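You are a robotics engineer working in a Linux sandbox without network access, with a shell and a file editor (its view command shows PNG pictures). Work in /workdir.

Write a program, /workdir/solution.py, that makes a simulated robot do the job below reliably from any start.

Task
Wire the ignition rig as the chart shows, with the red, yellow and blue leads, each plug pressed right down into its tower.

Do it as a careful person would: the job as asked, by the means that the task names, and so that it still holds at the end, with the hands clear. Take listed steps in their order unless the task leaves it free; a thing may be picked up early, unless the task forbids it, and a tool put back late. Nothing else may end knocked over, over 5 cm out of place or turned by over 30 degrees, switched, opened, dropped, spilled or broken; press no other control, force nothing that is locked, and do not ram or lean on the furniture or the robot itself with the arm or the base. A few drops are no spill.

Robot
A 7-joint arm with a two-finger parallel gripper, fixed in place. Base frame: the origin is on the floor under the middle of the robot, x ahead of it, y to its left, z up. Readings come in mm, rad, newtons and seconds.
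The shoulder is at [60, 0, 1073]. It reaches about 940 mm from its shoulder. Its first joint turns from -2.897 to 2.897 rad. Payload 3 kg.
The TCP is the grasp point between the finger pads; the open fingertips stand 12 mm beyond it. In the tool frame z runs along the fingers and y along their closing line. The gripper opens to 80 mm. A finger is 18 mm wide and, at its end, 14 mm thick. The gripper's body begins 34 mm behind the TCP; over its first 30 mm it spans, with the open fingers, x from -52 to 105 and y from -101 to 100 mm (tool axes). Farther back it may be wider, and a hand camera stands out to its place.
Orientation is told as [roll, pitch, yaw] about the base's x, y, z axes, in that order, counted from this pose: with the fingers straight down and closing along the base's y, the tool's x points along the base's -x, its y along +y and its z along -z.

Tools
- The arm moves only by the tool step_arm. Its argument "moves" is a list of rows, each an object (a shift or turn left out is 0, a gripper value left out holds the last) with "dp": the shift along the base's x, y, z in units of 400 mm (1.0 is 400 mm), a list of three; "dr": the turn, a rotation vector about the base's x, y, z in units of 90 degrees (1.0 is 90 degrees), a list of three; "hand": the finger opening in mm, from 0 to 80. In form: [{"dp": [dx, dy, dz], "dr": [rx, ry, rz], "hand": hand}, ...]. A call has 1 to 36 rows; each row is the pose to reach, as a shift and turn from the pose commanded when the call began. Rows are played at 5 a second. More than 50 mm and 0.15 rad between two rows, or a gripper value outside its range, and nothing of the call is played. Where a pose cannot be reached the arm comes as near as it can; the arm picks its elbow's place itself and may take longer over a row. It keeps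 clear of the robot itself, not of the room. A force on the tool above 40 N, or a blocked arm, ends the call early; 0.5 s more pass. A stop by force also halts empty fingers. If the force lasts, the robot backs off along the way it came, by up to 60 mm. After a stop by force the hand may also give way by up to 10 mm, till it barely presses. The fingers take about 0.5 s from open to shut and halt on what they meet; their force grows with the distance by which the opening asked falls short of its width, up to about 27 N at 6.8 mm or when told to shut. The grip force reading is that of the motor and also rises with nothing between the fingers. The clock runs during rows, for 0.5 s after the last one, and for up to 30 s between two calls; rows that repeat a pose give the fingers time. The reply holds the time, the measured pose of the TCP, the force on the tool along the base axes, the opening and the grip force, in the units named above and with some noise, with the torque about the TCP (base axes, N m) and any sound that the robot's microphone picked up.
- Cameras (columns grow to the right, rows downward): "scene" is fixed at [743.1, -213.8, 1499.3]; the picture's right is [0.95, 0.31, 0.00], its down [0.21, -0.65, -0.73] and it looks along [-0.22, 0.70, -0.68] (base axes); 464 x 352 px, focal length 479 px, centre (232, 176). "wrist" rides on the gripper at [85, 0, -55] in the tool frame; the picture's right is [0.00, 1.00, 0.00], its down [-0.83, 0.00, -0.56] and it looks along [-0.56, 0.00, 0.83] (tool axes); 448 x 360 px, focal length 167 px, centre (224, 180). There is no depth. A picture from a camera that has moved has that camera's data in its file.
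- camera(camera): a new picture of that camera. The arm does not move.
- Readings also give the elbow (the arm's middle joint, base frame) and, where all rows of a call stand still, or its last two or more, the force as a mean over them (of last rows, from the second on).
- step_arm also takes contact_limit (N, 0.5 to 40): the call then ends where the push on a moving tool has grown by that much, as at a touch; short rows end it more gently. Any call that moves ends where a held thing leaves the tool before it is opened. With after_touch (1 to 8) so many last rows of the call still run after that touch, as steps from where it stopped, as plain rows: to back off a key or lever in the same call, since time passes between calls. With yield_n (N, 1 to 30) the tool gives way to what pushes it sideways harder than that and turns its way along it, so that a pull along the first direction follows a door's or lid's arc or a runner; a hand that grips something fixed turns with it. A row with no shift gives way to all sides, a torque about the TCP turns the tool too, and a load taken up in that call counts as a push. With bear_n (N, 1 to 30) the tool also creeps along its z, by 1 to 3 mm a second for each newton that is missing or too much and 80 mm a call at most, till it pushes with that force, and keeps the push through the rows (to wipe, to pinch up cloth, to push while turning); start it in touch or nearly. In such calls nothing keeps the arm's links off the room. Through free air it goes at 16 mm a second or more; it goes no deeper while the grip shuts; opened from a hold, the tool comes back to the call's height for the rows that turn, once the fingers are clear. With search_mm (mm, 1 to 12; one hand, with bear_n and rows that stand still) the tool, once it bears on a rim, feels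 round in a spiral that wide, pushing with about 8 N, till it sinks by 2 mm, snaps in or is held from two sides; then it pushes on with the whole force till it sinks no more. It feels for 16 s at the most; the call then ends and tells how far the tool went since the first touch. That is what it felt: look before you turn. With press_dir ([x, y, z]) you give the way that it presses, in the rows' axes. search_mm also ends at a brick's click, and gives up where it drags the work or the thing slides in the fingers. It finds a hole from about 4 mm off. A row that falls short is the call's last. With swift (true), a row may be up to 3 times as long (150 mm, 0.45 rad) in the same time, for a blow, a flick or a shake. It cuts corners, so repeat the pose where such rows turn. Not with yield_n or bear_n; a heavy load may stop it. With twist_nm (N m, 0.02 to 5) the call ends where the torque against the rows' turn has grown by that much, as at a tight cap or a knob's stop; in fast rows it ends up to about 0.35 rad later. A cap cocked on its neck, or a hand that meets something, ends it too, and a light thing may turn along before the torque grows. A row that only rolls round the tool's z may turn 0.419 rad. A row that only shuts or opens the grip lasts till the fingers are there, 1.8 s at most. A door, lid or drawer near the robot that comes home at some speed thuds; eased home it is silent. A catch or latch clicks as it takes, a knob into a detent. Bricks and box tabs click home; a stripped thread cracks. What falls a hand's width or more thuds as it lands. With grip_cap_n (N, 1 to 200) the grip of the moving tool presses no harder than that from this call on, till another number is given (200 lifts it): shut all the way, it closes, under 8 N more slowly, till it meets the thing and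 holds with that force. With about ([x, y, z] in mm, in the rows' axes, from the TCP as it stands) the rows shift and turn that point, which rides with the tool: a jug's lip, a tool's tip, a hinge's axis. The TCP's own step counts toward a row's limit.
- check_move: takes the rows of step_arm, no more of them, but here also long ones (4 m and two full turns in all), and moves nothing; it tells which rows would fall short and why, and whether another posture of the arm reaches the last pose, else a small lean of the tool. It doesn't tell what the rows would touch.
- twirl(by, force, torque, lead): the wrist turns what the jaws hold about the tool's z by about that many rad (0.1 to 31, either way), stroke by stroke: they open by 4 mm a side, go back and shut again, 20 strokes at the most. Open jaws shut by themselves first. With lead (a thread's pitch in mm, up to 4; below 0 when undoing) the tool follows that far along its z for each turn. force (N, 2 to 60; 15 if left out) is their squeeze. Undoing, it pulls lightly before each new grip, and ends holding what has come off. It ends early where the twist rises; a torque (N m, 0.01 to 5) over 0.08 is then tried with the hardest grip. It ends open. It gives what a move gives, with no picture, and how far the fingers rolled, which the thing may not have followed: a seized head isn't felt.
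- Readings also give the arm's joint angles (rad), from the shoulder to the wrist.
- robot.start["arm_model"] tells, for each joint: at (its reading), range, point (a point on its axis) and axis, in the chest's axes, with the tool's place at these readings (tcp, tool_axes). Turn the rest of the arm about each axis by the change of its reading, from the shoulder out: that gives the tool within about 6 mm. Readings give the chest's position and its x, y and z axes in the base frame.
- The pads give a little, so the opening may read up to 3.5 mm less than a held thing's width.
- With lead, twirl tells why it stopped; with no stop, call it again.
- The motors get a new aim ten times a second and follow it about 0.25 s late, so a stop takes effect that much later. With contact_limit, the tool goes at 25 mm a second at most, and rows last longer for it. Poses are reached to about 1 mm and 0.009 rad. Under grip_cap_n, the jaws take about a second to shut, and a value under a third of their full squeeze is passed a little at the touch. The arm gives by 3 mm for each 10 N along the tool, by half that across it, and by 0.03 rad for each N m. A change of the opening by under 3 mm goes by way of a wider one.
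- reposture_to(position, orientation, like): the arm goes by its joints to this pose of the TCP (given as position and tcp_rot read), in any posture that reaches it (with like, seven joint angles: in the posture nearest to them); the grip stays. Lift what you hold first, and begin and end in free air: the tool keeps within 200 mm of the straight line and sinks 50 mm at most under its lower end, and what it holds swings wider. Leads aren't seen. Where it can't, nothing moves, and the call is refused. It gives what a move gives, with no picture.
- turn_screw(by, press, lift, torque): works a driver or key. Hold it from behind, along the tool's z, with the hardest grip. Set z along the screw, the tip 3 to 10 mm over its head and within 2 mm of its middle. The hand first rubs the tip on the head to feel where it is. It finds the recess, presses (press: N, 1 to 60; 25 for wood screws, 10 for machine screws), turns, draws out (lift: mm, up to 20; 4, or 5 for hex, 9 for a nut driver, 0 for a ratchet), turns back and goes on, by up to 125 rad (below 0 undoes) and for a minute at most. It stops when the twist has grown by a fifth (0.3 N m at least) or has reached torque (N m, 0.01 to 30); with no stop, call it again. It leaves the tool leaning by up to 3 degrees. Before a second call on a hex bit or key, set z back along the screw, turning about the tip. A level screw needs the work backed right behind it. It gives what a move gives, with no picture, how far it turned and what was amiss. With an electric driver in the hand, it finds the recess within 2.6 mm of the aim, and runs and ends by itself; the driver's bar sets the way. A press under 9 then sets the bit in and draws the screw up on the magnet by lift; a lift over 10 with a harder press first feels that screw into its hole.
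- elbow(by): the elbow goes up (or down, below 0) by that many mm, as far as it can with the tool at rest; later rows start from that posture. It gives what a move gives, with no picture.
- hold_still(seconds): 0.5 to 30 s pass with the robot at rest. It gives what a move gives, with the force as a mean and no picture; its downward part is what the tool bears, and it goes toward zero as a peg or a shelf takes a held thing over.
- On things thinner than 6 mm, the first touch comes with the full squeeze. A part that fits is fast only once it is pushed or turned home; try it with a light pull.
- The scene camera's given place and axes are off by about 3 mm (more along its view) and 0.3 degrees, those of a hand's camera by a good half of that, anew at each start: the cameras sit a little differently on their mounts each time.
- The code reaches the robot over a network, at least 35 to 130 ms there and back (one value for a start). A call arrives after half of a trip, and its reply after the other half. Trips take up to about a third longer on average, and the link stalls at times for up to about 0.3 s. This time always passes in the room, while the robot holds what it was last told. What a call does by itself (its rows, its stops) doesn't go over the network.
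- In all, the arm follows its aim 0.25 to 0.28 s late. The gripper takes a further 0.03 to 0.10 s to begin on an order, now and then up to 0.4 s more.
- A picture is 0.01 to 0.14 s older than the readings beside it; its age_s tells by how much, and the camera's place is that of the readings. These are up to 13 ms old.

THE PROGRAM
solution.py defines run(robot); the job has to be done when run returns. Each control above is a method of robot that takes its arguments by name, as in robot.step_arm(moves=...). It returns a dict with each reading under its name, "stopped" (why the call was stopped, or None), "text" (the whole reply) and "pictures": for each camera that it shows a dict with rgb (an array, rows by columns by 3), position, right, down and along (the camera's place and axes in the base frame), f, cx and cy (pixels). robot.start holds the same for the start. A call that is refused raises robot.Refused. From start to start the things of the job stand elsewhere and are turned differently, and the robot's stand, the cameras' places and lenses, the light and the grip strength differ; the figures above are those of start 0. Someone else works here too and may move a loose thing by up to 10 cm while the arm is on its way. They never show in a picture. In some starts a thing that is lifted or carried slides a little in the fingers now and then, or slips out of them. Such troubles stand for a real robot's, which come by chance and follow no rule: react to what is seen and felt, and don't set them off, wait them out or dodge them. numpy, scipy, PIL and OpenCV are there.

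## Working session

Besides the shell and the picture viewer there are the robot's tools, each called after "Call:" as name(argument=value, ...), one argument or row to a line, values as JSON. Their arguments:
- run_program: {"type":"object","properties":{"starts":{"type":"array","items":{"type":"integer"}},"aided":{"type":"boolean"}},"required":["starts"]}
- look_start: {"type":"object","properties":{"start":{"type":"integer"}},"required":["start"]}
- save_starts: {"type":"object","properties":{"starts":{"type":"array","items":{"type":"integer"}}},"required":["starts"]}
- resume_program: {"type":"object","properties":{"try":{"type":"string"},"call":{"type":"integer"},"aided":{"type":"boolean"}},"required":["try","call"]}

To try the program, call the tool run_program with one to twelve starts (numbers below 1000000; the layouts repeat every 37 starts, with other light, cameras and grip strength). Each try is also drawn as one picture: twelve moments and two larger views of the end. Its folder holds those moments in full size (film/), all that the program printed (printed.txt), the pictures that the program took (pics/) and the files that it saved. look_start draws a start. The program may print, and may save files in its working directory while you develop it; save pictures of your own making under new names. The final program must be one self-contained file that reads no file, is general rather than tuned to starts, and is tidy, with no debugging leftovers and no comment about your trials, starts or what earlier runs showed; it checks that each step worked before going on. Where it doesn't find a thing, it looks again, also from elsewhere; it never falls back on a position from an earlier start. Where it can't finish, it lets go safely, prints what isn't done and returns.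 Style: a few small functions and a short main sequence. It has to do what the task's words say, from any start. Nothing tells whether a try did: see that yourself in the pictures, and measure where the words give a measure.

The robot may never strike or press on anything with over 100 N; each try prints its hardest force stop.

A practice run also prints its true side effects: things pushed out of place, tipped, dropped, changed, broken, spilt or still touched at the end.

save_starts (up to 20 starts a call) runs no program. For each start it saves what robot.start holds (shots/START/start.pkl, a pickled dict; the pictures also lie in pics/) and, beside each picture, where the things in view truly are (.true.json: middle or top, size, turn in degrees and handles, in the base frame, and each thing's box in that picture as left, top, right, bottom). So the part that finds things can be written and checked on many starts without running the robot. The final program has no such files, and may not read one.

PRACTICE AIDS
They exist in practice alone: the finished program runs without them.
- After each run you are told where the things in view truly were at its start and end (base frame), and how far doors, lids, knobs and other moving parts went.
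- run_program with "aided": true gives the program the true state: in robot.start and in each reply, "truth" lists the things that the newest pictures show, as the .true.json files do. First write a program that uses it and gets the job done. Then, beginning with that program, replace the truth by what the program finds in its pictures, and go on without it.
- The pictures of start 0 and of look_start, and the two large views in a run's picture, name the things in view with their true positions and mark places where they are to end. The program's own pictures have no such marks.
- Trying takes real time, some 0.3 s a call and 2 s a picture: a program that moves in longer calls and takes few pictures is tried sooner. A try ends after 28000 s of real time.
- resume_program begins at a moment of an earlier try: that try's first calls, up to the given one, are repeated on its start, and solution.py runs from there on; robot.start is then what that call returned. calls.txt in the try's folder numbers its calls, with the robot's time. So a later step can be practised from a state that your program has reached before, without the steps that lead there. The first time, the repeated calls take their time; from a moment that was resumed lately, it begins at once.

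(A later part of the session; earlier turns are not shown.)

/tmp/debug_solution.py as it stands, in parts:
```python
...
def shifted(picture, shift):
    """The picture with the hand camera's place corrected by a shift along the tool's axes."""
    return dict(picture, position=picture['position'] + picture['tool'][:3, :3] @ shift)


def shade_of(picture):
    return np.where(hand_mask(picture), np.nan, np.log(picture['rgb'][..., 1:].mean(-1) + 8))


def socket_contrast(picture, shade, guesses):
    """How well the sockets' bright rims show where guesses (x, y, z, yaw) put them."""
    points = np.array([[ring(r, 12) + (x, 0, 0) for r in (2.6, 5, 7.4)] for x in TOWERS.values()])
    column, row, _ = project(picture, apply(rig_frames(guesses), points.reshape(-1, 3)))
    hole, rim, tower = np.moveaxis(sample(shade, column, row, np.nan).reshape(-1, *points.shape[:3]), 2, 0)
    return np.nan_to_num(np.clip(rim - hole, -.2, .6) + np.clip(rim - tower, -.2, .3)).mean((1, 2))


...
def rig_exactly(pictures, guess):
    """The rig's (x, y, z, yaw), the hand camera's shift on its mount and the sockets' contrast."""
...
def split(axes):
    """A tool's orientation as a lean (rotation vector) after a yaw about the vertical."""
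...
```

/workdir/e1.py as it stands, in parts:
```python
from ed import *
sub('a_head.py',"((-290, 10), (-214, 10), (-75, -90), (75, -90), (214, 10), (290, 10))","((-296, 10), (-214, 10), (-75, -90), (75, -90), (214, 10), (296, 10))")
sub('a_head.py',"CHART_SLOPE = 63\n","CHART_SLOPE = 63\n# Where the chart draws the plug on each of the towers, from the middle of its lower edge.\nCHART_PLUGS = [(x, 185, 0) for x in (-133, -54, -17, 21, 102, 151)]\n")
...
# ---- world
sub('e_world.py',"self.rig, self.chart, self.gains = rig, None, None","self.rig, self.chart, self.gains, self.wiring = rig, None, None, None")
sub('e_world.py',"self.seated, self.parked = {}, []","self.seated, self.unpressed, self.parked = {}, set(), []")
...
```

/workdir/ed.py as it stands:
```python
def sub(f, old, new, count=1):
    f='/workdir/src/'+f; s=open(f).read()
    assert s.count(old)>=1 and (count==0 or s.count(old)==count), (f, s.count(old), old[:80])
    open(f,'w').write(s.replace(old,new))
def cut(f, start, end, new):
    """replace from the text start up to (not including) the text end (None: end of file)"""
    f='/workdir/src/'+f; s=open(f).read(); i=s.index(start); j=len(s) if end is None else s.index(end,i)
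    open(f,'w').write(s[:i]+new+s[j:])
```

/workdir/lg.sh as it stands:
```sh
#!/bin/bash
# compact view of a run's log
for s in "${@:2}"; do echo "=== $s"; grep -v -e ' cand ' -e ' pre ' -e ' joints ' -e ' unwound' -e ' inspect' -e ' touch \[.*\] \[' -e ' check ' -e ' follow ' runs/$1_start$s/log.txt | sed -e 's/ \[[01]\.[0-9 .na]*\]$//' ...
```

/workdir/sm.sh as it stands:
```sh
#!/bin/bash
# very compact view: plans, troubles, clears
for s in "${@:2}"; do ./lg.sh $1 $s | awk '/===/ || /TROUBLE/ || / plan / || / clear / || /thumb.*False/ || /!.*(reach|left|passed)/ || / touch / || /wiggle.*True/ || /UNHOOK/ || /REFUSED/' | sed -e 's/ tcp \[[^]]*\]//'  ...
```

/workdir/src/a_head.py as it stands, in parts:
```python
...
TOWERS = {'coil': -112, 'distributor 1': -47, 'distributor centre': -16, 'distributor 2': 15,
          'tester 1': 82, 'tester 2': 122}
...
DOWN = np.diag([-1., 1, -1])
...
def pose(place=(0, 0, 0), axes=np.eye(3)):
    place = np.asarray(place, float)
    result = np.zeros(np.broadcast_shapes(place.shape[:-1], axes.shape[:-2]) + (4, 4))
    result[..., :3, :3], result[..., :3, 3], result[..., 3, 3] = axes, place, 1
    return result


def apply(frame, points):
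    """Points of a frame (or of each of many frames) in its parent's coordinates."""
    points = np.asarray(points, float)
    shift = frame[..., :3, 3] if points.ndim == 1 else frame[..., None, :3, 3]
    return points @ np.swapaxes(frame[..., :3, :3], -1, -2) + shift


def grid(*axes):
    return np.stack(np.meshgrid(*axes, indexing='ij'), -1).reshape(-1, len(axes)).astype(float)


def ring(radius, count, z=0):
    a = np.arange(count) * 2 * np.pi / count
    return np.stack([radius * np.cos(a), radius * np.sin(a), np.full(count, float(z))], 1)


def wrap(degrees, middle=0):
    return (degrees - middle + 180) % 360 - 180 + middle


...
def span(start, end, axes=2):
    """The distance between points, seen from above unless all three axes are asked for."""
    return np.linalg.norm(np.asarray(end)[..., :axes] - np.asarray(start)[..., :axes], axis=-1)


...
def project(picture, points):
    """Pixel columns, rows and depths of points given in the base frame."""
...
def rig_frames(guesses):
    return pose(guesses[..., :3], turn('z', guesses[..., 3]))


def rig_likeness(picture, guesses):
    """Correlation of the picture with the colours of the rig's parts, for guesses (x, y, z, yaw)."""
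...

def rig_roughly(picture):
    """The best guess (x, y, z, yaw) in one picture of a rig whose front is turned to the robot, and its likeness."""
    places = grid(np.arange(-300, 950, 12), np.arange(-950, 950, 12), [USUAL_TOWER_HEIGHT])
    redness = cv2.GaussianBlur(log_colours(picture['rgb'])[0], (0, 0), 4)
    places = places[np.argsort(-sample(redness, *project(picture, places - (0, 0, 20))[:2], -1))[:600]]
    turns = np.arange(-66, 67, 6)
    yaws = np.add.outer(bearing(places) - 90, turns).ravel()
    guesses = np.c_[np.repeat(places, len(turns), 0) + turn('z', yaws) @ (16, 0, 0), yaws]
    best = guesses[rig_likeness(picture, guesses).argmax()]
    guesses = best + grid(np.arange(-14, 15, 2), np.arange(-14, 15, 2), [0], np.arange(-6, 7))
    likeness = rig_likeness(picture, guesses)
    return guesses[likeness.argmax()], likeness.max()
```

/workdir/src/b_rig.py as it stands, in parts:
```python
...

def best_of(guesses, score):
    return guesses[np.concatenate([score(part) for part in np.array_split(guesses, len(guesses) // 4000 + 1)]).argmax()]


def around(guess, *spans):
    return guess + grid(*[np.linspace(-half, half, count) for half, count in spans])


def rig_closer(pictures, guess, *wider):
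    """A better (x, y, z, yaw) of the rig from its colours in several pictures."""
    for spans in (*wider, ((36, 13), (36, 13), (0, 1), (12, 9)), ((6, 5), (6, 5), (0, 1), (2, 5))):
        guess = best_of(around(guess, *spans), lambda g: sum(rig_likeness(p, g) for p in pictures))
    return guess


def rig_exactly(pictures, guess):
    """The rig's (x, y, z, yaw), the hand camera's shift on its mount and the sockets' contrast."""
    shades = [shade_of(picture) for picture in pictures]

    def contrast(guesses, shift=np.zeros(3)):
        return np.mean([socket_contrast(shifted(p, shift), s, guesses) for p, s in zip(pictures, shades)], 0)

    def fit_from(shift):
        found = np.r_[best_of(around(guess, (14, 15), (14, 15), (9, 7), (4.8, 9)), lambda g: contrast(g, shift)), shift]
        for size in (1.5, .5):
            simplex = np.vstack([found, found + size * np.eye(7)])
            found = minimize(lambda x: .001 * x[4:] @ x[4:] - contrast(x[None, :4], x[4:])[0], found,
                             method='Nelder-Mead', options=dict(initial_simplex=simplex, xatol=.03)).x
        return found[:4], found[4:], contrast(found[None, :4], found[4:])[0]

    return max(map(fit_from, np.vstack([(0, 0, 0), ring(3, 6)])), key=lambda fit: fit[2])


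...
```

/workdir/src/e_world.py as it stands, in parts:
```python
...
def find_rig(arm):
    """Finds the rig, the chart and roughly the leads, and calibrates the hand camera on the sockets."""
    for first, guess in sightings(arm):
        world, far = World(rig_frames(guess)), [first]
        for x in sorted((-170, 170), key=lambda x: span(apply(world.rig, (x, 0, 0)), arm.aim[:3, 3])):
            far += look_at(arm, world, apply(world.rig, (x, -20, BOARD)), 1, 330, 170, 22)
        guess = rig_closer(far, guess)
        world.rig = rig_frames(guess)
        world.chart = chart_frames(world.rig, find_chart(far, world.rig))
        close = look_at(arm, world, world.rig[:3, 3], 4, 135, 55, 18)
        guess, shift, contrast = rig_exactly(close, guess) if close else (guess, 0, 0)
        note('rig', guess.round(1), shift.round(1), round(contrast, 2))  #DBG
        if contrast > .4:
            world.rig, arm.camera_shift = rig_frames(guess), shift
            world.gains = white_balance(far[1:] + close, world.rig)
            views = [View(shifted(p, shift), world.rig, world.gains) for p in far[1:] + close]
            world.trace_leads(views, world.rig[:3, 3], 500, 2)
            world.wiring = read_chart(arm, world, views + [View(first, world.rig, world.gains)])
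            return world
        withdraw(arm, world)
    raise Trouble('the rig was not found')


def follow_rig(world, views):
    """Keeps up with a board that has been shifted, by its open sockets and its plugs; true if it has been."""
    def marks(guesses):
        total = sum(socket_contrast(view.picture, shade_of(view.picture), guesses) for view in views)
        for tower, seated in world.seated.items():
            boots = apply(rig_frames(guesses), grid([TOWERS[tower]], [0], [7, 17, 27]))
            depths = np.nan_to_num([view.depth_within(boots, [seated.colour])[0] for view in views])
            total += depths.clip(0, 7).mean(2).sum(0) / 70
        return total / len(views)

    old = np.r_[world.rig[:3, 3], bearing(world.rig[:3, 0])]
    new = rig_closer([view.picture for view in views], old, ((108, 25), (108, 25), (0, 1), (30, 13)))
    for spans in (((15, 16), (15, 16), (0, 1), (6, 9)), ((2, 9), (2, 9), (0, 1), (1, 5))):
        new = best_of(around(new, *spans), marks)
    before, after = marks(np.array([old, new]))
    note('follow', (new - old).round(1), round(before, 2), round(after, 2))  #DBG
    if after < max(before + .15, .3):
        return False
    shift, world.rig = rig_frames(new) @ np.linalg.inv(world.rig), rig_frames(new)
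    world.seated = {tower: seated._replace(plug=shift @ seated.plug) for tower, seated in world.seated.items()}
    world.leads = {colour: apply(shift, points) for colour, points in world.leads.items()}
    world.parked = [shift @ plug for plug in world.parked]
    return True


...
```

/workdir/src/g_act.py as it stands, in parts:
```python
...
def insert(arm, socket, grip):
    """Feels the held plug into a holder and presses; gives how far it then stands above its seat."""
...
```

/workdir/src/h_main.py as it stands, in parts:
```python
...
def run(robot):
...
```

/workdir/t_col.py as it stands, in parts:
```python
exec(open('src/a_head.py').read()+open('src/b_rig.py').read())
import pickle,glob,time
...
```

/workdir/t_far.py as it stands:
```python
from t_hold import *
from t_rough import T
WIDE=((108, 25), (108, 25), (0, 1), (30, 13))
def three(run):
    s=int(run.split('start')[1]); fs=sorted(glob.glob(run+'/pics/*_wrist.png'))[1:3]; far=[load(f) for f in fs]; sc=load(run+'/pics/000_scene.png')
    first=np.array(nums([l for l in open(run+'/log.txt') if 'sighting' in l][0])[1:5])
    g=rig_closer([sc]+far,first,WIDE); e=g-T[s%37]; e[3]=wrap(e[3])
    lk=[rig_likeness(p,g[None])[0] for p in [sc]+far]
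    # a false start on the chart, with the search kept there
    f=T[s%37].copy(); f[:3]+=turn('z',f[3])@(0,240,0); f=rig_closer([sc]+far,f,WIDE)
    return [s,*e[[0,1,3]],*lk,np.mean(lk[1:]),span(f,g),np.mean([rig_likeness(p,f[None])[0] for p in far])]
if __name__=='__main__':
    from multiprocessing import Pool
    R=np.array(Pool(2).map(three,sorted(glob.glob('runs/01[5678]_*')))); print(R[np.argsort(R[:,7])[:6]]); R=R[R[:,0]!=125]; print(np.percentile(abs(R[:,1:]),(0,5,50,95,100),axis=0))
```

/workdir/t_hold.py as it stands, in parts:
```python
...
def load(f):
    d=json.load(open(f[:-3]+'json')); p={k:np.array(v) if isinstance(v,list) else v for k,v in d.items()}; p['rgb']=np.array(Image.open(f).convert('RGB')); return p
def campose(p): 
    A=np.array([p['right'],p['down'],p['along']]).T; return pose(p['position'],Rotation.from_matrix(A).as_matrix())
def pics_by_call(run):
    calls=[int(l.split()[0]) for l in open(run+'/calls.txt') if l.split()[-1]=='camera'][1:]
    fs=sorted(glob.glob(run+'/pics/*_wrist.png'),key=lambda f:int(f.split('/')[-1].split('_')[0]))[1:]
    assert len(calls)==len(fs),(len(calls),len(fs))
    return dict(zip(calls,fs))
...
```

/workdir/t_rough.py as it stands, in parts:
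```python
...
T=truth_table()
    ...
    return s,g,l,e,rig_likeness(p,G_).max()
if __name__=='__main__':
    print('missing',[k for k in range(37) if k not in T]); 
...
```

```bash
cd /workdir; cat > /tmp/e9.py <<'EOF'
import sys; sys.path.insert(0,'/workdir')
from ed import *
s=open('/workdir/src/b_rig.py').read()
part=s[s.index('def best_of'):s.index('def rig_closer')]
sub('b_rig.py',part,'')
sub('a_head.py','def rig_roughly',part+'def rig_roughly')
sub('a_head.py','[:600]]','[:1500]]')
sub('a_head.py','''    best = guesses[rig_likeness(picture, guesses).argmax()]
    guesses = best + grid(np.arange(-14, 15, 2), np.arange(-14, 15, 2), [0], np.arange(-6, 7))
''','''    guesses = around(best_of(guesses, lambda g: rig_likeness(picture, g)), (14, 15), (14, 15), (0, 1), (6, 13))
''')
EOF
python3 /tmp/e9.py; time python3 t_rough.py; sed -i 's/01\[5678\]/01[78]/' t_far.py; python3 t_far.py
```

```text
missing []
facing [-30 -17  -8  -6  -3  -3  -3  -2  -1  -1  -1   0   1   2   2   3   4   4   5   5   5   6   7   8   8   9  10  10  11  11  13  13  14  15  16  20  23] z [855. 855.] range [592. 773.]
32 32 [587. 276. 855. -94.] 0.83 (array([ -2., -40.,   0.,  -2.]), np.float32(0.75))
205 20 [447. 465. 855. -29.] 0.68 (array([ 9., 26.,  0., 17.]), np.float32(0.79))
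207 22 [549. 511. 855. -47.] 0.76 (array([ 27., -17.,   0.,  -2.]), np.float32(0.66))
244 22 [543. 515. 855. -47.] 0.78 (array([ 21., -13.,   0.,  -2.]), np.float32(0.75))
267 8 [525. 454. 855. -46.] 0.79 (array([ -1., -21.,   0.,  -2.]), np.float32(0.78))
275 16 [551. 354. 855. -38.] 0.84 (array([ 13., -23.,   0.,   3.]), np.float32(0.8))
found likeness [0.68 0.75 0.84 0.89] true [0.66 0.73 0.84 0.89]
[[125.   192.97 168.82 105.     0.48   0.14   0.36   0.25  18.08   0.37]
 [106.     1.05   3.62   3.     0.7    0.75   0.12   0.44 277.12   0.29]
 [103.    -2.15   8.96   0.     0.87   0.17   0.8    0.49 252.07   0.29]
 [118.     1.   -11.     1.     0.81   0.16   0.81   0.49 258.45   0.49]
 [100.     2.79  -3.66   2.     0.86   0.78   0.25   0.51 211.54   0.42]
 [134.    -3.01   2.89   1.9    0.83   0.84   0.19   0.52 244.64   0.3 ]]
[[  0.14   0.09   0.     0.68   0.16   0.12   0.44 211.54   0.2 ]
 [  0.16   1.1    0.     0.7    0.19   0.2    0.49 211.96   0.28]
 [  2.15   5.08   1.     0.81   0.71   0.71   0.55 248.19   0.41]
 [  5.08  10.9    2.9    0.87   0.84   0.86   0.66 281.93   0.49]
 [ 11.74  11.38   6.     0.87   0.87   0.87   0.71 290.15   0.5 ]]
real	0m42.541s
user	1m19.661s
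sys	0m0.487s
```

```bash
cd /workdir; cat > /tmp/e10.py <<'EOF'
import sys; sys.path.insert(0,'/workdir')
from ed import *
sub('a_head.py','[:1500]]','[:600]]')
cut('b_rig.py','def rig_closer','def rig_exactly','''def rig_closer(pictures, guesses):
    """The (x, y, z, yaw) of the rig near any of the guesses that goes best with its colours in several pictures."""
    guesses = np.vstack([around(guess, (108, 25), (108, 25), (0, 1), (30, 13)) for guess in guesses])
    for spans in (((18, 7), (18, 7), (0, 1), (9, 7)), ((6, 5), (6, 5), (0, 1), (2, 5)), [(0, 1)] * 4):
        guesses = around(best_of(guesses, lambda g: sum(rig_likeness(p, g) for p in pictures)), *spans)
    return guesses[0]


''')
sub('e_world.py','''rig_closer([view.picture for view in views], old, ((108, 25), (108, 25), (0, 1), (30, 13)))''','''rig_closer([view.picture for view in views], [old])''')
sub('e_world.py','''1, 330, 170, 22)
        guess = rig_closer(far, guess)
''','''1, 330, 195, 22)
        guess = rig_closer(far, [rig_roughly(picture)[0] for picture in far])
''')
EOF
python3 /tmp/e10.py; cat > t_far.py <<'EOF'
from t_hold import *
from t_rough import T
import time
def three(run):
    s=int(run.split('start')[1]); fs=sorted(glob.glob(run+'/pics/*_wrist.png'))[1:3]; far=[load(run+'/pics/000_scene.png')]+[load(f) for f in fs]
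    t=time.time(); R=[rig_roughly(p) for p in far]; g=rig_closer(far,[r[0] for r in R]); t=time.time()-t; e=g-T[s%37]; e[3]=wrap(e[3])
    g2=rig_closer(far,[r[0] for r in R[1:]])
    return [s,*e[[0,1,3]],span(g2,T[s%37]),max(r[1] for r in R[1:]),t]
if __name__=='__main__':
    from multiprocessing import Pool
    R=np.array(Pool(2).map(three,sorted(glob.glob('runs/01[45678]_*')))); print(R[R[:,0]==125]); print(len(R)); print(np.percentile(abs(R[:,1:]),(0,5,50,95,100),axis=0))
EOF
python3 t_far.py; ./lg.sh 018 113 | grep -n -B12 -A6 'thumb' | cut -c1-170 | head -60; grep ' inspect yellow' runs/018_start113/log.txt | tail -8
```

```text
[[125.    -6.02   0.36  -3.52   6.03   0.65   1.62]]
58
[[ 0.02  0.22  0.02  0.97  0.65  1.35]
 [ 0.45  0.6   0.06  2.24  0.77  1.47]
 [ 3.32  3.41  1.1   6.1   0.85  2.48]
 [ 7.18  8.6   3.38  8.86  0.88  2.69]
 [12.28 10.26  3.81 15.    0.89  3.08]]
10-70 ! in row 6: sank [] [ 1 0 -0]
11-70 search [ 1.7 3.7 12.7] [ 1 0 -0]
12-74 TROUBLE the plug did not go in
13-102 options ['coil:26', 'dcentre:35', 'b-214H:38', 'b-296H:43', 'b-75H:45'] 51 2
14-111 close red at [ -31 -103 -87] tilt 92
15-112 plan red None->coil end [-214 9] cost 38.6 from [ -36 -108 -91] tcp [ 8 1 10] spin -173 lean 60 picklean 32 outlet 40 turn -2
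16-118 shut 14.8 [ 0.6 0.6 -0.7]
17-122 hold red at [-110 3 31] tilt 0 14.8
18-124 ! in row 6: sank [] [-1 1 -1]
19-124 search [ 1.7 -0.4 3.7] [-1 1 -1]
20-126 wiggle [False, False]
21-135 ! ['heard: snap'] [-1 -6 24]
22:135 thumb coil True -0.3 [-1 -6 24]
23-163 options ['dcentre:6', 'dcentre:10'] 50 1
24-172 close red at [-211 5 -73] tilt 7
25-173 plan red None->dcentre end [-52 53] cost 6.2 from [-213 8 -66] tcp [ 0 0 22] spin -180 lean 15 picklean 8 outlet 90 turn 140
26-179 shut 14.9 [-2.1 0.4 -0.6]
27-184 hold red at [-15 4 32] tilt 0 14.9
28-186 ! in row 6: sank ['heard: snap'] [ 2 2 -1]
--
34-236 hold yellow at [-75 -95 -51] tilt 0 15.2
35-238 ! in row 6: sank [] [-0 0 1]
36-238 search [-1.4 -0.4 -1.1] [-0 0 1]
37-240 wiggle [False, False]
38-271 options ['t1:23', 'd1:37', 'b214H:43', 'b75H:43', 'b-75H:47'] 51 2
39-280 close yellow at [ 171 -136 -80] tilt 51
40-281 plan yellow None->t1 end [-75 -89] cost 24.7 from [ 169 -129 -76] tcp [-1 -5 10] spin -99 lean 45 picklean 12 outlet -110 turn -88
41-287 shut 15.3 [-0.1 0.6 -0.1]
42-291 hold yellow at [79 -4 32] tilt 0 14.6
43-293 ! in row 6: sank [] [ 0 -1 0]
44-293 search [-0.7 -7.6 3.1] [ 0 -1 0]
45-295 wiggle [False, False]
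46:304 thumb t1 True 1.9 [-4 -3 20]
47-333 options ['d1:2', 'd1:11'] 51 1
48-343 close yellow at [-75 -94 -72] tilt 5
49-344 plan yellow None->d1 end [ 75 -80] cost 1.8 from [-77 -89 -65] tcp [ 0 0 22] spin -180 lean 0 picklean 5 outlet -40 turn 41
50-350 shut 15.3 [-1 -0 -0.2]
51-354 hold yellow at [-44 -3 32] tilt 0 15.2
52-356 ! in row 6: sank ['heard: snap'] [-0 0 0]
53-356 search [ 0.3 -0 7.9] [-0 0 0]
54:364 thumb d1 True -0.4 [-4 -7 25]
55-393 options ['b214:10', 'b296:13', 'd2:24', 't2:26', 'b75:29'] 52 2
56-402 close blue at [221 88 -86] tilt 50
57-403 plan blue None->block 214 end [186 -38] cost 10.3 from [219 90 -78] tcp [-2 1 20] spin -19 lean 30 picklean 19 outlet 150 turn 19
58-409 shut 15.0 [-0.3 -2.1 -0.7]
59-413 hold blue at [210 11 -51] tilt 0 15.0
60-415 ! in row 6: sank [] [-2 -0 2]
61-415 search [-0.6 -0.2 0.4] [-2 -0 2]
62-417 wiggle [False, False]
63-448 options ['d2:10', 't2:16', 'b214H:37', 'b296H:41', 'b-75H:44'] 53 2
64-457 close blue at [179 -66 -79] tilt 68
65-458 plan blue None->d2 end [216 10] cost 9.0 from [179 -74 -80] tcp [ 3 -0 29] spin -8 lean 45 picklean 25 outlet 40 turn -57
66-464 shut 15.0 [ 0.4 -1 -0.3]
67-468 hold blue at [18 3 33] tilt 0 15.0
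68-470 ! in row 6: sank [] [-0 0 1]
69-470 search [ 5.9 -1.2 6 ] [-0 0 1]
70-472 wiggle [False, False]
71:481 thumb d2 True 6.3 [ 2 -1 22]
72:503 thumb d2 True 3.3 [-3 -3 23]
73-517 options ['d2:5', 't2:6'] 51 1
436 inspect yellow at [82. -4. 11.] tilt 1 0.97 [0.4 0.1 0.5]
436 inspect yellow at [-45.  -4.   9.] tilt 2 0.95 [ 0.2  0.2 -0.8]
497 inspect yellow at [82. -4. 11.] tilt 3 0.97 [0.2 0.2 0.8]
497 inspect yellow at [-45.  -3.   9.] tilt 1 0.95 [ 0.2  0.6 -0.7]
558 inspect yellow at [82. -4. 11.] tilt 3 0.97 [0.4 0.4 0.6]
558 inspect yellow at [-45.  -3.   9.] tilt 1 0.95 [ 0.2  0.7 -0.7]
609 inspect yellow at [82. -4. 11.] tilt 4 0.97 [-0.4  0.4  0.7]
609 inspect yellow at [-45.  -3.   9.] tilt 1 0.95 [ 0.3  0.6 -0.7]
```

```bash
cd /workdir; cat > t_thumb.py <<'EOF'
import glob,re,numpy as np,collections
rows=[]
for f in sorted(glob.glob('runs/01[4-8]_*/log.txt')):
    snap={}; cur=None; pend=False; search={}
    for l in open(f):
        w=l.split()
        if w[1]=='plan': cur=re.search(r'->(.*?) end',l).group(1); snap[cur]=False; pend=False
        if 'snap' in l: pend=True
        if w[1]=='search' and cur: snap[cur]=pend; pend=False; search[cur]=float(re.findall(r'-?\d+\.?\d*',l)[3])
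        if w[1]=='thumb':
            m=re.search(r'thumb (.*) (True|False) (\S+) (.*)',l); t=m.group(1)
            if m.group(2)=='True': rows.append((f[5:-8],w[0],t,snap.get(t),pend,float(m.group(3)),search.get(t),m.group(4)))
            snap[t]=snap.get(t) or pend; pend=False
for k in ((True,False),(True,True),(False,True),(False,False)):
    h=[r[5] for r in rows if (bool(r[3]),r[4])==k]; print('snap before/at thumb',k,len(h),np.sort(h) if len(h)<25 else np.percentile(h,(0,5,50,95,100)))
for r in rows:
    if r[5]>.5 or not (r[3] or r[4]): print(r)
EOF
python3 t_thumb.py; ./sm.sh 018 117
```

```text
snap before/at thumb (True, False) 32 [-3.7   -2.415 -0.4    0.135  0.5  ]
snap before/at thumb (True, True) 0 []
snap before/at thumb (False, True) 88 [-5.7   -0.965 -0.3    0.365  1.   ]
snap before/at thumb (False, False) 17 [-4.6 -4.5 -3.7 -3.5 -2.8  1.3  1.4  1.9  2.2  2.2  2.9  3.1  3.3  4.2
  5.2  6.   6.3]
('014_start20', '403', 'distributor 2', False, False, 2.9, 4.1, '[-2. -3. 20.]')
('014_start8', '299', 'distributor 2', False, False, 6.0, 5.9, '[-2. -3. 25.]')
('015_start6', '167', 'tester 1', False, False, 1.3, 4.3, '[-4.  3. 22.]')
('016_start34', '64', 'distributor centre', False, False, 1.4, 4.5, '[-4. -0. 24.]')
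('016_start43', '167', 'tester 1', False, True, 0.6, 4.9, '[-4.  5. 24.]')
('017_start102', '403', 'distributor 2', False, False, 4.2, 5.9, '[-3. -1. 24.]')
('017_start102', '423', 'distributor 2', False, False, 2.2, 5.9, '[-2. -1. 23.]')
('018_start113', '304', 'tester 1', False, False, 1.9, 3.1, '[-4. -3. 20.]')
('018_start113', '481', 'distributor 2', False, False, 6.3, 6.0, '[ 2. -1. 22.]')
('018_start113', '503', 'distributor 2', False, False, 3.3, 6.0, '[-3. -3. 23.]')
('018_start115', '298', 'tester 1', False, True, 0.6, 3.6, '[-5. -3. 23.]')
('018_start117', '1847', 'tester 1', False, False, -3.5, 4.2, '[ 1.  0. 24.]')
('018_start117', '1915', 'tester 1', False, False, -4.6, 2.4, '[ 1.  1. 24.]')
('018_start117', '2286', 'tester 1', False, False, -2.8, 2.3, '[ 1.  1. 25.]')
('018_start117', '2407', 'tester 1', False, False, -3.7, 1.9, '[ 1.  2. 23.]')
('018_start117', '2663', 'tester 1', False, False, -4.5, 2.1, '[ 1.  0. 21.]')
('018_start118', '421', 'tester 1', False, False, 5.2, 5.3, '[-2.  2. 23.]')
('018_start118', '444', 'tester 1', False, True, 1.0, 5.3, '[-5. -1. 20.]')
('018_start129', '239', 'distributor 1', False, False, 2.2, 6.1, '[-4. -2. 22.]')
('018_start133', '574', 'tester 2', False, False, 3.1, 5.9, '[-0. -2. 20.]')
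=== 117
57 R ->dcentre 0.2 [-368 -26 -84] spin 0 lean 15 pl 14 o 100 turn 46
109 R ->coil 3.2 [-213 12 -66] spin -180 lean 15 pl 11 o 70 turn 72
161 Y ->t1 37.0 [-176 -132 -92] spin -82 lean 60 pl 30 o -110 turn 54
179 ! in row 3: the held thing left the tool []
184 thumb t1 False -5.2 [ 0 0 -0]
223 Y ->b214 36.1 [ 22 -150 -92] spin -267 lean 60 pl 30 o -130 turn -122
279 Y ->d1 40.8 [ 256 -200 -92] spin -260 lean 90 pl 0 o 150 turn 227
287 !! plug did not come with the fingers
330 clear Y (256, -200, -92) held 12 off -> (178, -134, -72) over -54 tilt 90->46 lean 15->33 turn -19
376 Y ->d1 43.5 [ 164 -141 -92] spin -261 lean 90 pl 0 o 150 turn 247
382 ! in row 2: the force on the tool passed its limit at 40 N (the readings are after the stop) [] [-1 0 0]
384 !! plug did not come with the fingers
427 clear Y (175, 77, -92) held 14 off -> (151, -145, -58) over 35 tilt 90->45 lean 0->45 turn 120
474 Y ->b214 39.6 [ 118 -154 -92] spin -268 lean 60 pl 30 o -130 turn -122
488 wiggle [False, True]
492 !! plug did not go in
530 Y ->b75 37.1 [ 86 -160 -92] spin -262 lean 60 pl 30 o -140 turn -93
586 Y ->t1 58.0 [ 115 -277 -106] spin -78 lean 60 pl 30 o -100 turn -21
608 thumb t1 False -5.6 [ 1 -0 -0]
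646 Y ->b-75 19.2 [ 89 -18 0] spin 10 lean 15 pl 50 o 90 turn 102
649 ! [' joint 2, 7 at its end ; short by 2.0 mm and 0.087 rad)'] [ 0 0 -1]
649 !! arm fell short of the lead
687 Y ->b214 25.3 [ 89 -18 -0] spin -171 lean 30 pl 42 o -30 turn -24
742 Y ->t1 15.7 [206 7 -67] spin -18 lean 30 pl 28 o -120 turn 263
796 Y t1->d1 17.4 [81 -0 15] spin 0 lean 15 pl 14 o -140 turn -15
854 clear Y (-35, -148, -81) held 12 off -> (84, -134, -72) over -41 tilt 151->75 lean 46->33 turn -11
912 Y d1->b214 HANG 43.0 [-48 1 15] spin 0 lean 15 pl 15 o -160 turn -19
968 Y ->b214 HANG 25.7 [215 10 -66] spin 0 lean 15 pl 13 o 150 turn -8
1033 Y ->b-75 HANG 53.1 [215 9 -67] spin 0 lean 30 pl 30 o 100 turn -45
1090 Y ->t1 30.2 [-265 -219 -88] spin -266 lean 60 pl 15 o -90 turn -134
1105 wiggle [False, True]
1108 !! plug did not go in
1146 Y ->d1 20.1 [57 31 4] spin 0 lean 15 pl 40 o -140 turn 3
1198 Y d1->t1 21.0 [-47 0 16] spin 0 lean 15 pl 14 o -120 turn 22
1250 Y t1->d1 15.7 [81 0 16] spin 0 lean 15 pl 14 o -140 turn -24
1302 Y ->t1 22.8 [-76 -91 -67] spin -180 lean 30 pl 35 o -110 turn 36
1324 thumb t1 False -2.3 [-1 -0 3]
1362 Y t1->t1 0.4 [81 -1 18] spin 0 lean 15 pl 9 o -120 turn -13
1407 thumb t1 False -5.1 [-0 -1 -0]
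1431 Y t1->t1 5.7 [81 -3 14] spin 0 lean 0 pl 3 o -120 turn -14
1446 !! plug did not go in
1485 B ->t2 39.9 [240 58 -88] spin -106 lean 75 pl 0 o 100 turn -216
1537 B ->d2 3.1 [194 -50 -79] spin -10 lean 30 pl 24 o 40 turn -101
1573 thumb coil False -4.5 [-0 1 0]
1597 R coil->coil 0.2 [-112 0 14] spin 0 lean 15 pl 15 o 60 turn -10
1631 thumb coil False -5.5 [ 0 -1 0]
1655 R coil->coil 5.2 [-112 0 15] spin 0 lean 15 pl 14 o 60 turn -1
1690 thumb coil False -5.3 [ 0 0 -1]
1714 R coil->coil 10.3 [-113 1 15] spin 0 lean 15 pl 16 o 60 turn 3
1765 Y ->t1 26.9 [ -31 -145 -69] spin -180 lean 15 pl 11 o -120 turn -22
1800 thumb t1 False -5.0 [-1 0 0]
1824 Y t1->t1 11.3 [81 -0 15] spin -180 lean 15 pl 11 o -110 turn 8
1868 thumb t1 False -2.8 [-0 1 3]
1892 Y t1->t1 16.4 [81 -0 18] spin -180 lean 15 pl 9 o -110 turn -1
1937 thumb t1 False -5.2
1962 Y t1->t1 21.3 [81 -2 16] spin -180 lean 15 pl 14 o -110 turn -15
2031 Y t1->t1 28.1 [81 -1 19] spin -180 lean 15 pl 21 o -120 turn -11
2066 thumb t1 False -6.3 [-0 -0 0]
2090 Y t1->t1 31.4 [81 -1 14] spin -180 lean 15 pl 12 o -120 turn 0
2105 !! plug did not go in
2143 Y ->t1 42.1 [ 20 -121 -68] spin -187 lean 15 pl 37 o -130 turn -19
2205 Y t1->t1 37.2 [81 -2 17] spin -180 lean 15 pl 20 o -110 turn 8
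2239 thumb t1 False -4.8 [ 0 -0 0]
2263 Y t1->t1 44.4 [80 -2 14] spin -180 lean 15 pl 21 o -120 turn -7
2325 Y t1->t1 46.9 [80 -1 18] spin -180 lean 15 pl 19 o -120 turn 0
2359 thumb t1 False -4.6 [ 0 0 -0]
2384 Y t1->t1 54.8 [81 -1 15] spin -180 lean 15 pl 21 o -120 turn 1
2429 thumb t1 False -3.4 [-0 1 1]
2454 Y t1->t1 61.5 [81 -1 17] spin 0 lean 30 pl 25 o -120 turn -3
2478 ! in row 10: the force on the tool passed its limit at 40 N (the readings are after the stop) ['heard: snap'] [ 1 -
2524 Y t1->t1 62.1 [81 -1 17] spin -180 lean 15 pl 22 o -120 turn -3
2559 thumb coil False -4.4
2565 thumb t1 False -5.1
2589 R coil->coil 15.2 [-112 -0 15] spin 0 lean 15 pl 16 o 70 turn 9
2640 Y t1->t1 67.2 [80 -2 14] spin -180 lean 15 pl 19 o -120 turn -2
2702 Y t1->t1 73.4 [82 -2 18] spin 0 lean 30 pl 33 o -120 turn 10
2736 thumb coil False -3.7
2742 thumb t1 False -5.4 [-1 -0 -1]
2766 R coil->coil 20.2 [-112 -0 14] spin 0 lean 15 pl 15 o 60 turn -11
2801 thumb coil False -5.3 [-1 -1 1]
2825 R coil->coil 26.2 [-112 -0 15] spin 0 lean 0 pl 1 o 60 turn 1
2876 Y t1->t1 78.6 [81 -1 15] spin -180 lean 15 pl 21 o -120 turn -9
2898 thumb t1 False -1.5 [-1 -1 6]
2943 clear Y (80, -1, 18) held 9 off -> (102, -139, -65) over 101 tilt 9->14 lean 23->21 turn -30
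2990 Y ->t1 53.7 [ 56 -94 -62] spin 0 lean 60 pl 20 o 80 turn 20
```

```bash
cd /workdir; grep -e ' rig ' -e sighting runs/018_start117/log.txt; awk '$1>=1537 && $1<=1660' runs/018_start117/log.txt | grep -v -e cand -e joints | cut -c1-150; grep ' inspect red' runs/018_start117/log.txt | head -4; python3 - <<'EOF'
import glob,re,numpy as np
from t_rough import T,wrap
R=[]
for f in sorted(glob.glob('runs/01[4-8]_*/log.txt')):
    s=int(f.split('start')[1].split('/')[0]); L=[l for l in open(f) if l.split()[1]=='rig']
    v=[float(x) for x in re.findall(r'-?\d+\.?\d*',L[-1])]; R.append([s,v[3],*v[5:9]])
R=np.array(R); print(np.sort(R[:,1])); print(R[np.argsort(-abs(R[:,1]-854.5))[:6]])
EOF
```

```text
1 sighting [ 405.2939103  -531.89031721  855.          222.        ] 0.81
19 rig [ 405.5 -524.5  860.9  225. ] [-1.4  2.5 -1.1] 0.56
1537 plan blue None->distributor 2 end [118.  80.] cost 3.1 from [194. -50. -79.] tcp [ 0.  0. 26.] spin -10 lean 30 picklean 24 outlet 40 turn -101
1540 pre blue at [189. -44. -80.] tilt 52 0.97
1543 shut 14.9 [0.7 0.1 0.9]
1548 hold blue at [18.  4. 32.] tilt 0 14.9
1549    ! in row 8: limit [] [ 1. -0.  2.]
1549 touch [ 0.2 -0.2  9.8] [ 1. -0.  2.]
1550    ! in row 6: it sank and bears again, or is held from two sides ['heard: snap'] [3. 0. 1.]
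1550 search [ 5.  -1.1 -4.1] [3. 0. 1.]
1556 unwound [-1.  -0.2  0.   2.2 -0.   1.1 -0.5]
1568 follow [-0.5  0.5  0.   0. ] 0.58 0.59
1568 inspect red at [-17.   5.   8.] tilt 3 1.0 [ 0.1  0.3 -2.2]
1568 inspect red at [-112.    6.    7.] tilt 2 1.0 [ 2.1  0.1 -3.3]
1568 inspect yellow at [-51.  -2.   7.] tilt 5 0.98 [ 1.2  0.8 -2.4]
1568 inspect blue at [123.   5.   9.] tilt 2 0.99 [-0.2 -1.4 -1.4]
1568 inspect blue at [19.  4.  8.] tilt 3 0.98 [-0.1 -0.4 -2.1]
1573 thumb coil False -4.5 [-0.  1.  0.]
1587 options ['coil:0'] 51 0
1596 close red at [-111.    5.    7.] tilt 1 [1.   1.01 0.98 0.98 1.01 1.01 0.96]
1597 plan red coil->coil end [-36.  77.] cost 0.2 from [-112.    0.   14.] tcp [ 0.  0. 22.] spin 0 lean 15 picklean 15 outlet 60 turn -10
1600 pre red at [-111.    5.    7.] tilt 1 0.98
1603 shut 15.1 [-1.5  0.7 -0.1]
1604    !  ['heard: pop'] [-0.  0. -0.]
1607 hold red at [-110.    5.   32.] tilt 0 15.1
1608    ! in row 9: limit [] [ 1.  0. -0.]
1608 touch [ 0.3 -0.4  9.9] [ 1.  0. -0.]
1609    ! in row 6: it sank and bears again, or is held from two sides ['heard: snap'] [ 1. -0.  0.]
1609 search [ 0.1  0.3 -2.4] [ 1. -0.  0.]
1626 follow [0.  0.5 0.  0.5] 0.59 0.6
1626 inspect red at [-17.   5.   8.] tilt 3 1.0 [ 0.2  0.3 -2.1]
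1626 inspect yellow at [-52.  -2.   8.] tilt 4 0.98 [ 1.2  0.9 -2.2]
1626 inspect blue at [123.   6.   9.] tilt 2 0.99 [ 0.3 -1.1 -1.1]
1626 inspect blue at [18.  3.  9.] tilt 2 0.98 [-0.1  0.  -1.1]
1626 inspect red at [-111.    5.    7.] tilt 1 1.0 [ 2.1  0.1 -3.1]
1631 thumb coil False -5.5 [ 0. -1.  0.]
1645 options ['coil:5'] 56 0
1654 close red at [-110.    4.    7.] tilt 1 [0.99 0.99 0.98 0.98 1.02 1.01 0.97]
1655 plan red coil->coil end [-36.  77.] cost 5.2 from [-112.    0.   15.] tcp [ 0.  0. 22.] spin 0 lean 15 picklean 14 outlet 60 turn -1
1658 pre red at [-110.    4.    7.] tilt 1 0.99
87 inspect red at [-16.   4.   8.] tilt 2 1.0 [-0.6  0.2 -2.1]
139 inspect red at [-16.   4.   8.] tilt 2 0.99 [-0.8 -0.3 -2. ]
139 inspect red at [-111.    5.    7.] tilt 2 1.0 [ 0.7  0.  -2.7]
201 inspect red at [-16.   4.   8.] tilt 1 0.99 [-0.9 -0.4 -1.8]
[853.9 854.  854.  854.2 854.2 854.3 854.3 854.3 854.3 854.3 854.3 854.4 854.4 854.4 854.4 854.5 854.5 854.5 854.5 854.5 854.5 854.5 854.5 854.5 854.6 854.6 854.6 854.6 854.6 854.6 854.6 854.7 854.7
 854.7 854.8 854.8 854.8 854.8 854.8 854.8 854.9 854.9 854.9 854.9 854.9 854.9 854.9 854.9 855.  855.  855.  855.  855.  855.1 855.1 855.2 855.3 860.9]
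[[117.   860.9   -1.4    2.5   -1.1    0.56]
 [ 34.   855.3    0.5   -0.1    2.4    0.7 ]
 [ 18.   855.2    0.9    0.     0.7    0.69]
 [  7.   855.1   -0.7   -0.7    3.     0.87]
 [ 57.   855.1   -2.7   -0.5    2.     0.72]
 [115.   853.9   -2.     0.5   -0.5    0.66]]
```

Call:
save_starts(
  starts=[117,113,134],
)

```text
shots/117: start.pkl, pics/000_scene.true.json, pics/000_wrist.true.json
shots/113: start.pkl, pics/000_scene.true.json, pics/000_wrist.true.json
shots/134: start.pkl, pics/000_scene.true.json, pics/000_wrist.true.json
```

```bash
cd /workdir; cat > t_exact.py <<'EOF'
from t_hold import *
from t_rough import T
def first_pics(run):
    """far and close pictures of a run's rig finding, with the tool's pose"""
    fs=sorted(glob.glob(run+'/pics/*_wrist.png')); p0=load(fs[0])
    calls=[l.split() for l in open(run+'/calls.txt')]
    s=int(run.split('start')[1])
    # the mount from the start picture: the tool starts straight down
    st=pickle.load(open(f'shots/{s}/start.pkl','rb')) if glob.glob(f'shots/{s}') else None
    if st is None: return None
    T0=pose(st['position'],Rotation.from_euler('xyz',st['tcp_rot']).as_matrix()@DOWN); mount=np.linalg.inv(T0)@campose(st['pictures']['wrist'])
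    P=[load(f) for f in fs[1:7]]; P=[dict(p,tool=campose(p)@np.linalg.inv(mount),opening=80) for p in P]
    return P[:2],P[2:]
if __name__=='__main__':
    run='runs/018_start117'; far,close=first_pics(run); sc=load(run+'/pics/000_scene.png')
    g=rig_closer([sc]+far,[rig_roughly(sc)[0]]); print(g,T[6]); print(rig_exactly(close,g))
    shades=[shade_of(p) for p in close]
    def contrast(x): return [socket_contrast(shifted(p,x[4:]),s,x[None,:4])[0] for p,s in zip(close,shades)]
    for z in range(849,864,2):
        best=None
        for sh in np.vstack([(0,0,0),ring(3,6)]):
            x0=np.r_[T[6][:2],T[6][3],sh]
            r=minimize(lambda x:.001*x[3:]@x[3:]-np.mean(contrast(np.r_[x[:2],z,x[2:]])),x0,method='Nelder-Mead',options=dict(initial_simplex=np.vstack([x0,x0+1.5*np.eye(6)]),xatol=.05))
            if best is None or r.fun<best.fun: best=r
        print(z,best.x,round(best.fun,3),np.round(contrast(np.r_[best.x[:2],z,best.x[2:]]),2))
    ims=[]
    for p in close:
        im=p['rgb'].copy()
        for t in TOWERS.values():
            q=np.stack(project(p,apply(rig_frames(T[6]),ring(10,16)+(t,0,0)))[:2],1); cv2.polylines(im,[(q*8).round().astype(np.int32)],True,(0,255,0),1,cv2.LINE_AA,3)
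        ims.append(cv2.resize(im,None,fx=1.4,fy=1.4)); print(np.round(p['along']@rig_frames(T[6])[:3,:3],2),apply(np.linalg.inv(rig_frames(T[6])),p['position']).round())
    G(ims,2,'v/a.png')
EOF
python3 t_exact.py
```

```text
[ 407.69 -530.32  855.   -135.96] [ 405.03 -524.03  855.   -135.  ]
(array([ 405.54, -524.48,  855.28, -135.08]), array([-1.27,  2.55,  4.18]), np.float64(0.7169166001393792))
849 [ 405.5  -524.53 -135.07   -1.23    2.61   10.37] -0.454 [0.66 0.02 0.81 0.8 ]
851 [ 405.54 -524.53 -135.07   -1.22    2.54    8.45] -0.488 [0.66 0.   0.81 0.8 ]
853 [ 405.63 -524.61 -135.07   -1.12    2.45    6.54] -0.603 [0.64 0.4  0.77 0.8 ]
855 [ 405.56 -524.5  -135.07   -1.24    2.53    4.48] -0.689 [0.66 0.6  0.81 0.8 ]
857 [ 405.39 -524.39 -135.17   -1.43    2.64    2.39] -0.649 [0.63 0.47 0.76 0.8 ]
859 [ 405.46 -524.44 -135.17   -1.35    2.64    0.44] -0.552 [0.65 0.   0.79 0.8 ]
861 [ 405.5  -524.55 -135.03   -1.35    2.54   -1.19] -0.555 [ 0.66 -0.02  0.83  0.78]
863 [ 405.5  -524.56 -135.08   -1.34    2.55   -3.22] -0.567 [0.66 0.07 0.83 0.79]
[ 0.56  0.07 -0.83] [-38.   5. 131.]
[ 0.4   0.8  -0.46] [-34. -83.  92.]
[-0.12  0.55 -0.82] [ 12. -33. 129.]
[-0.22 -0.52 -0.83] [ 20.  48. 129.]
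```

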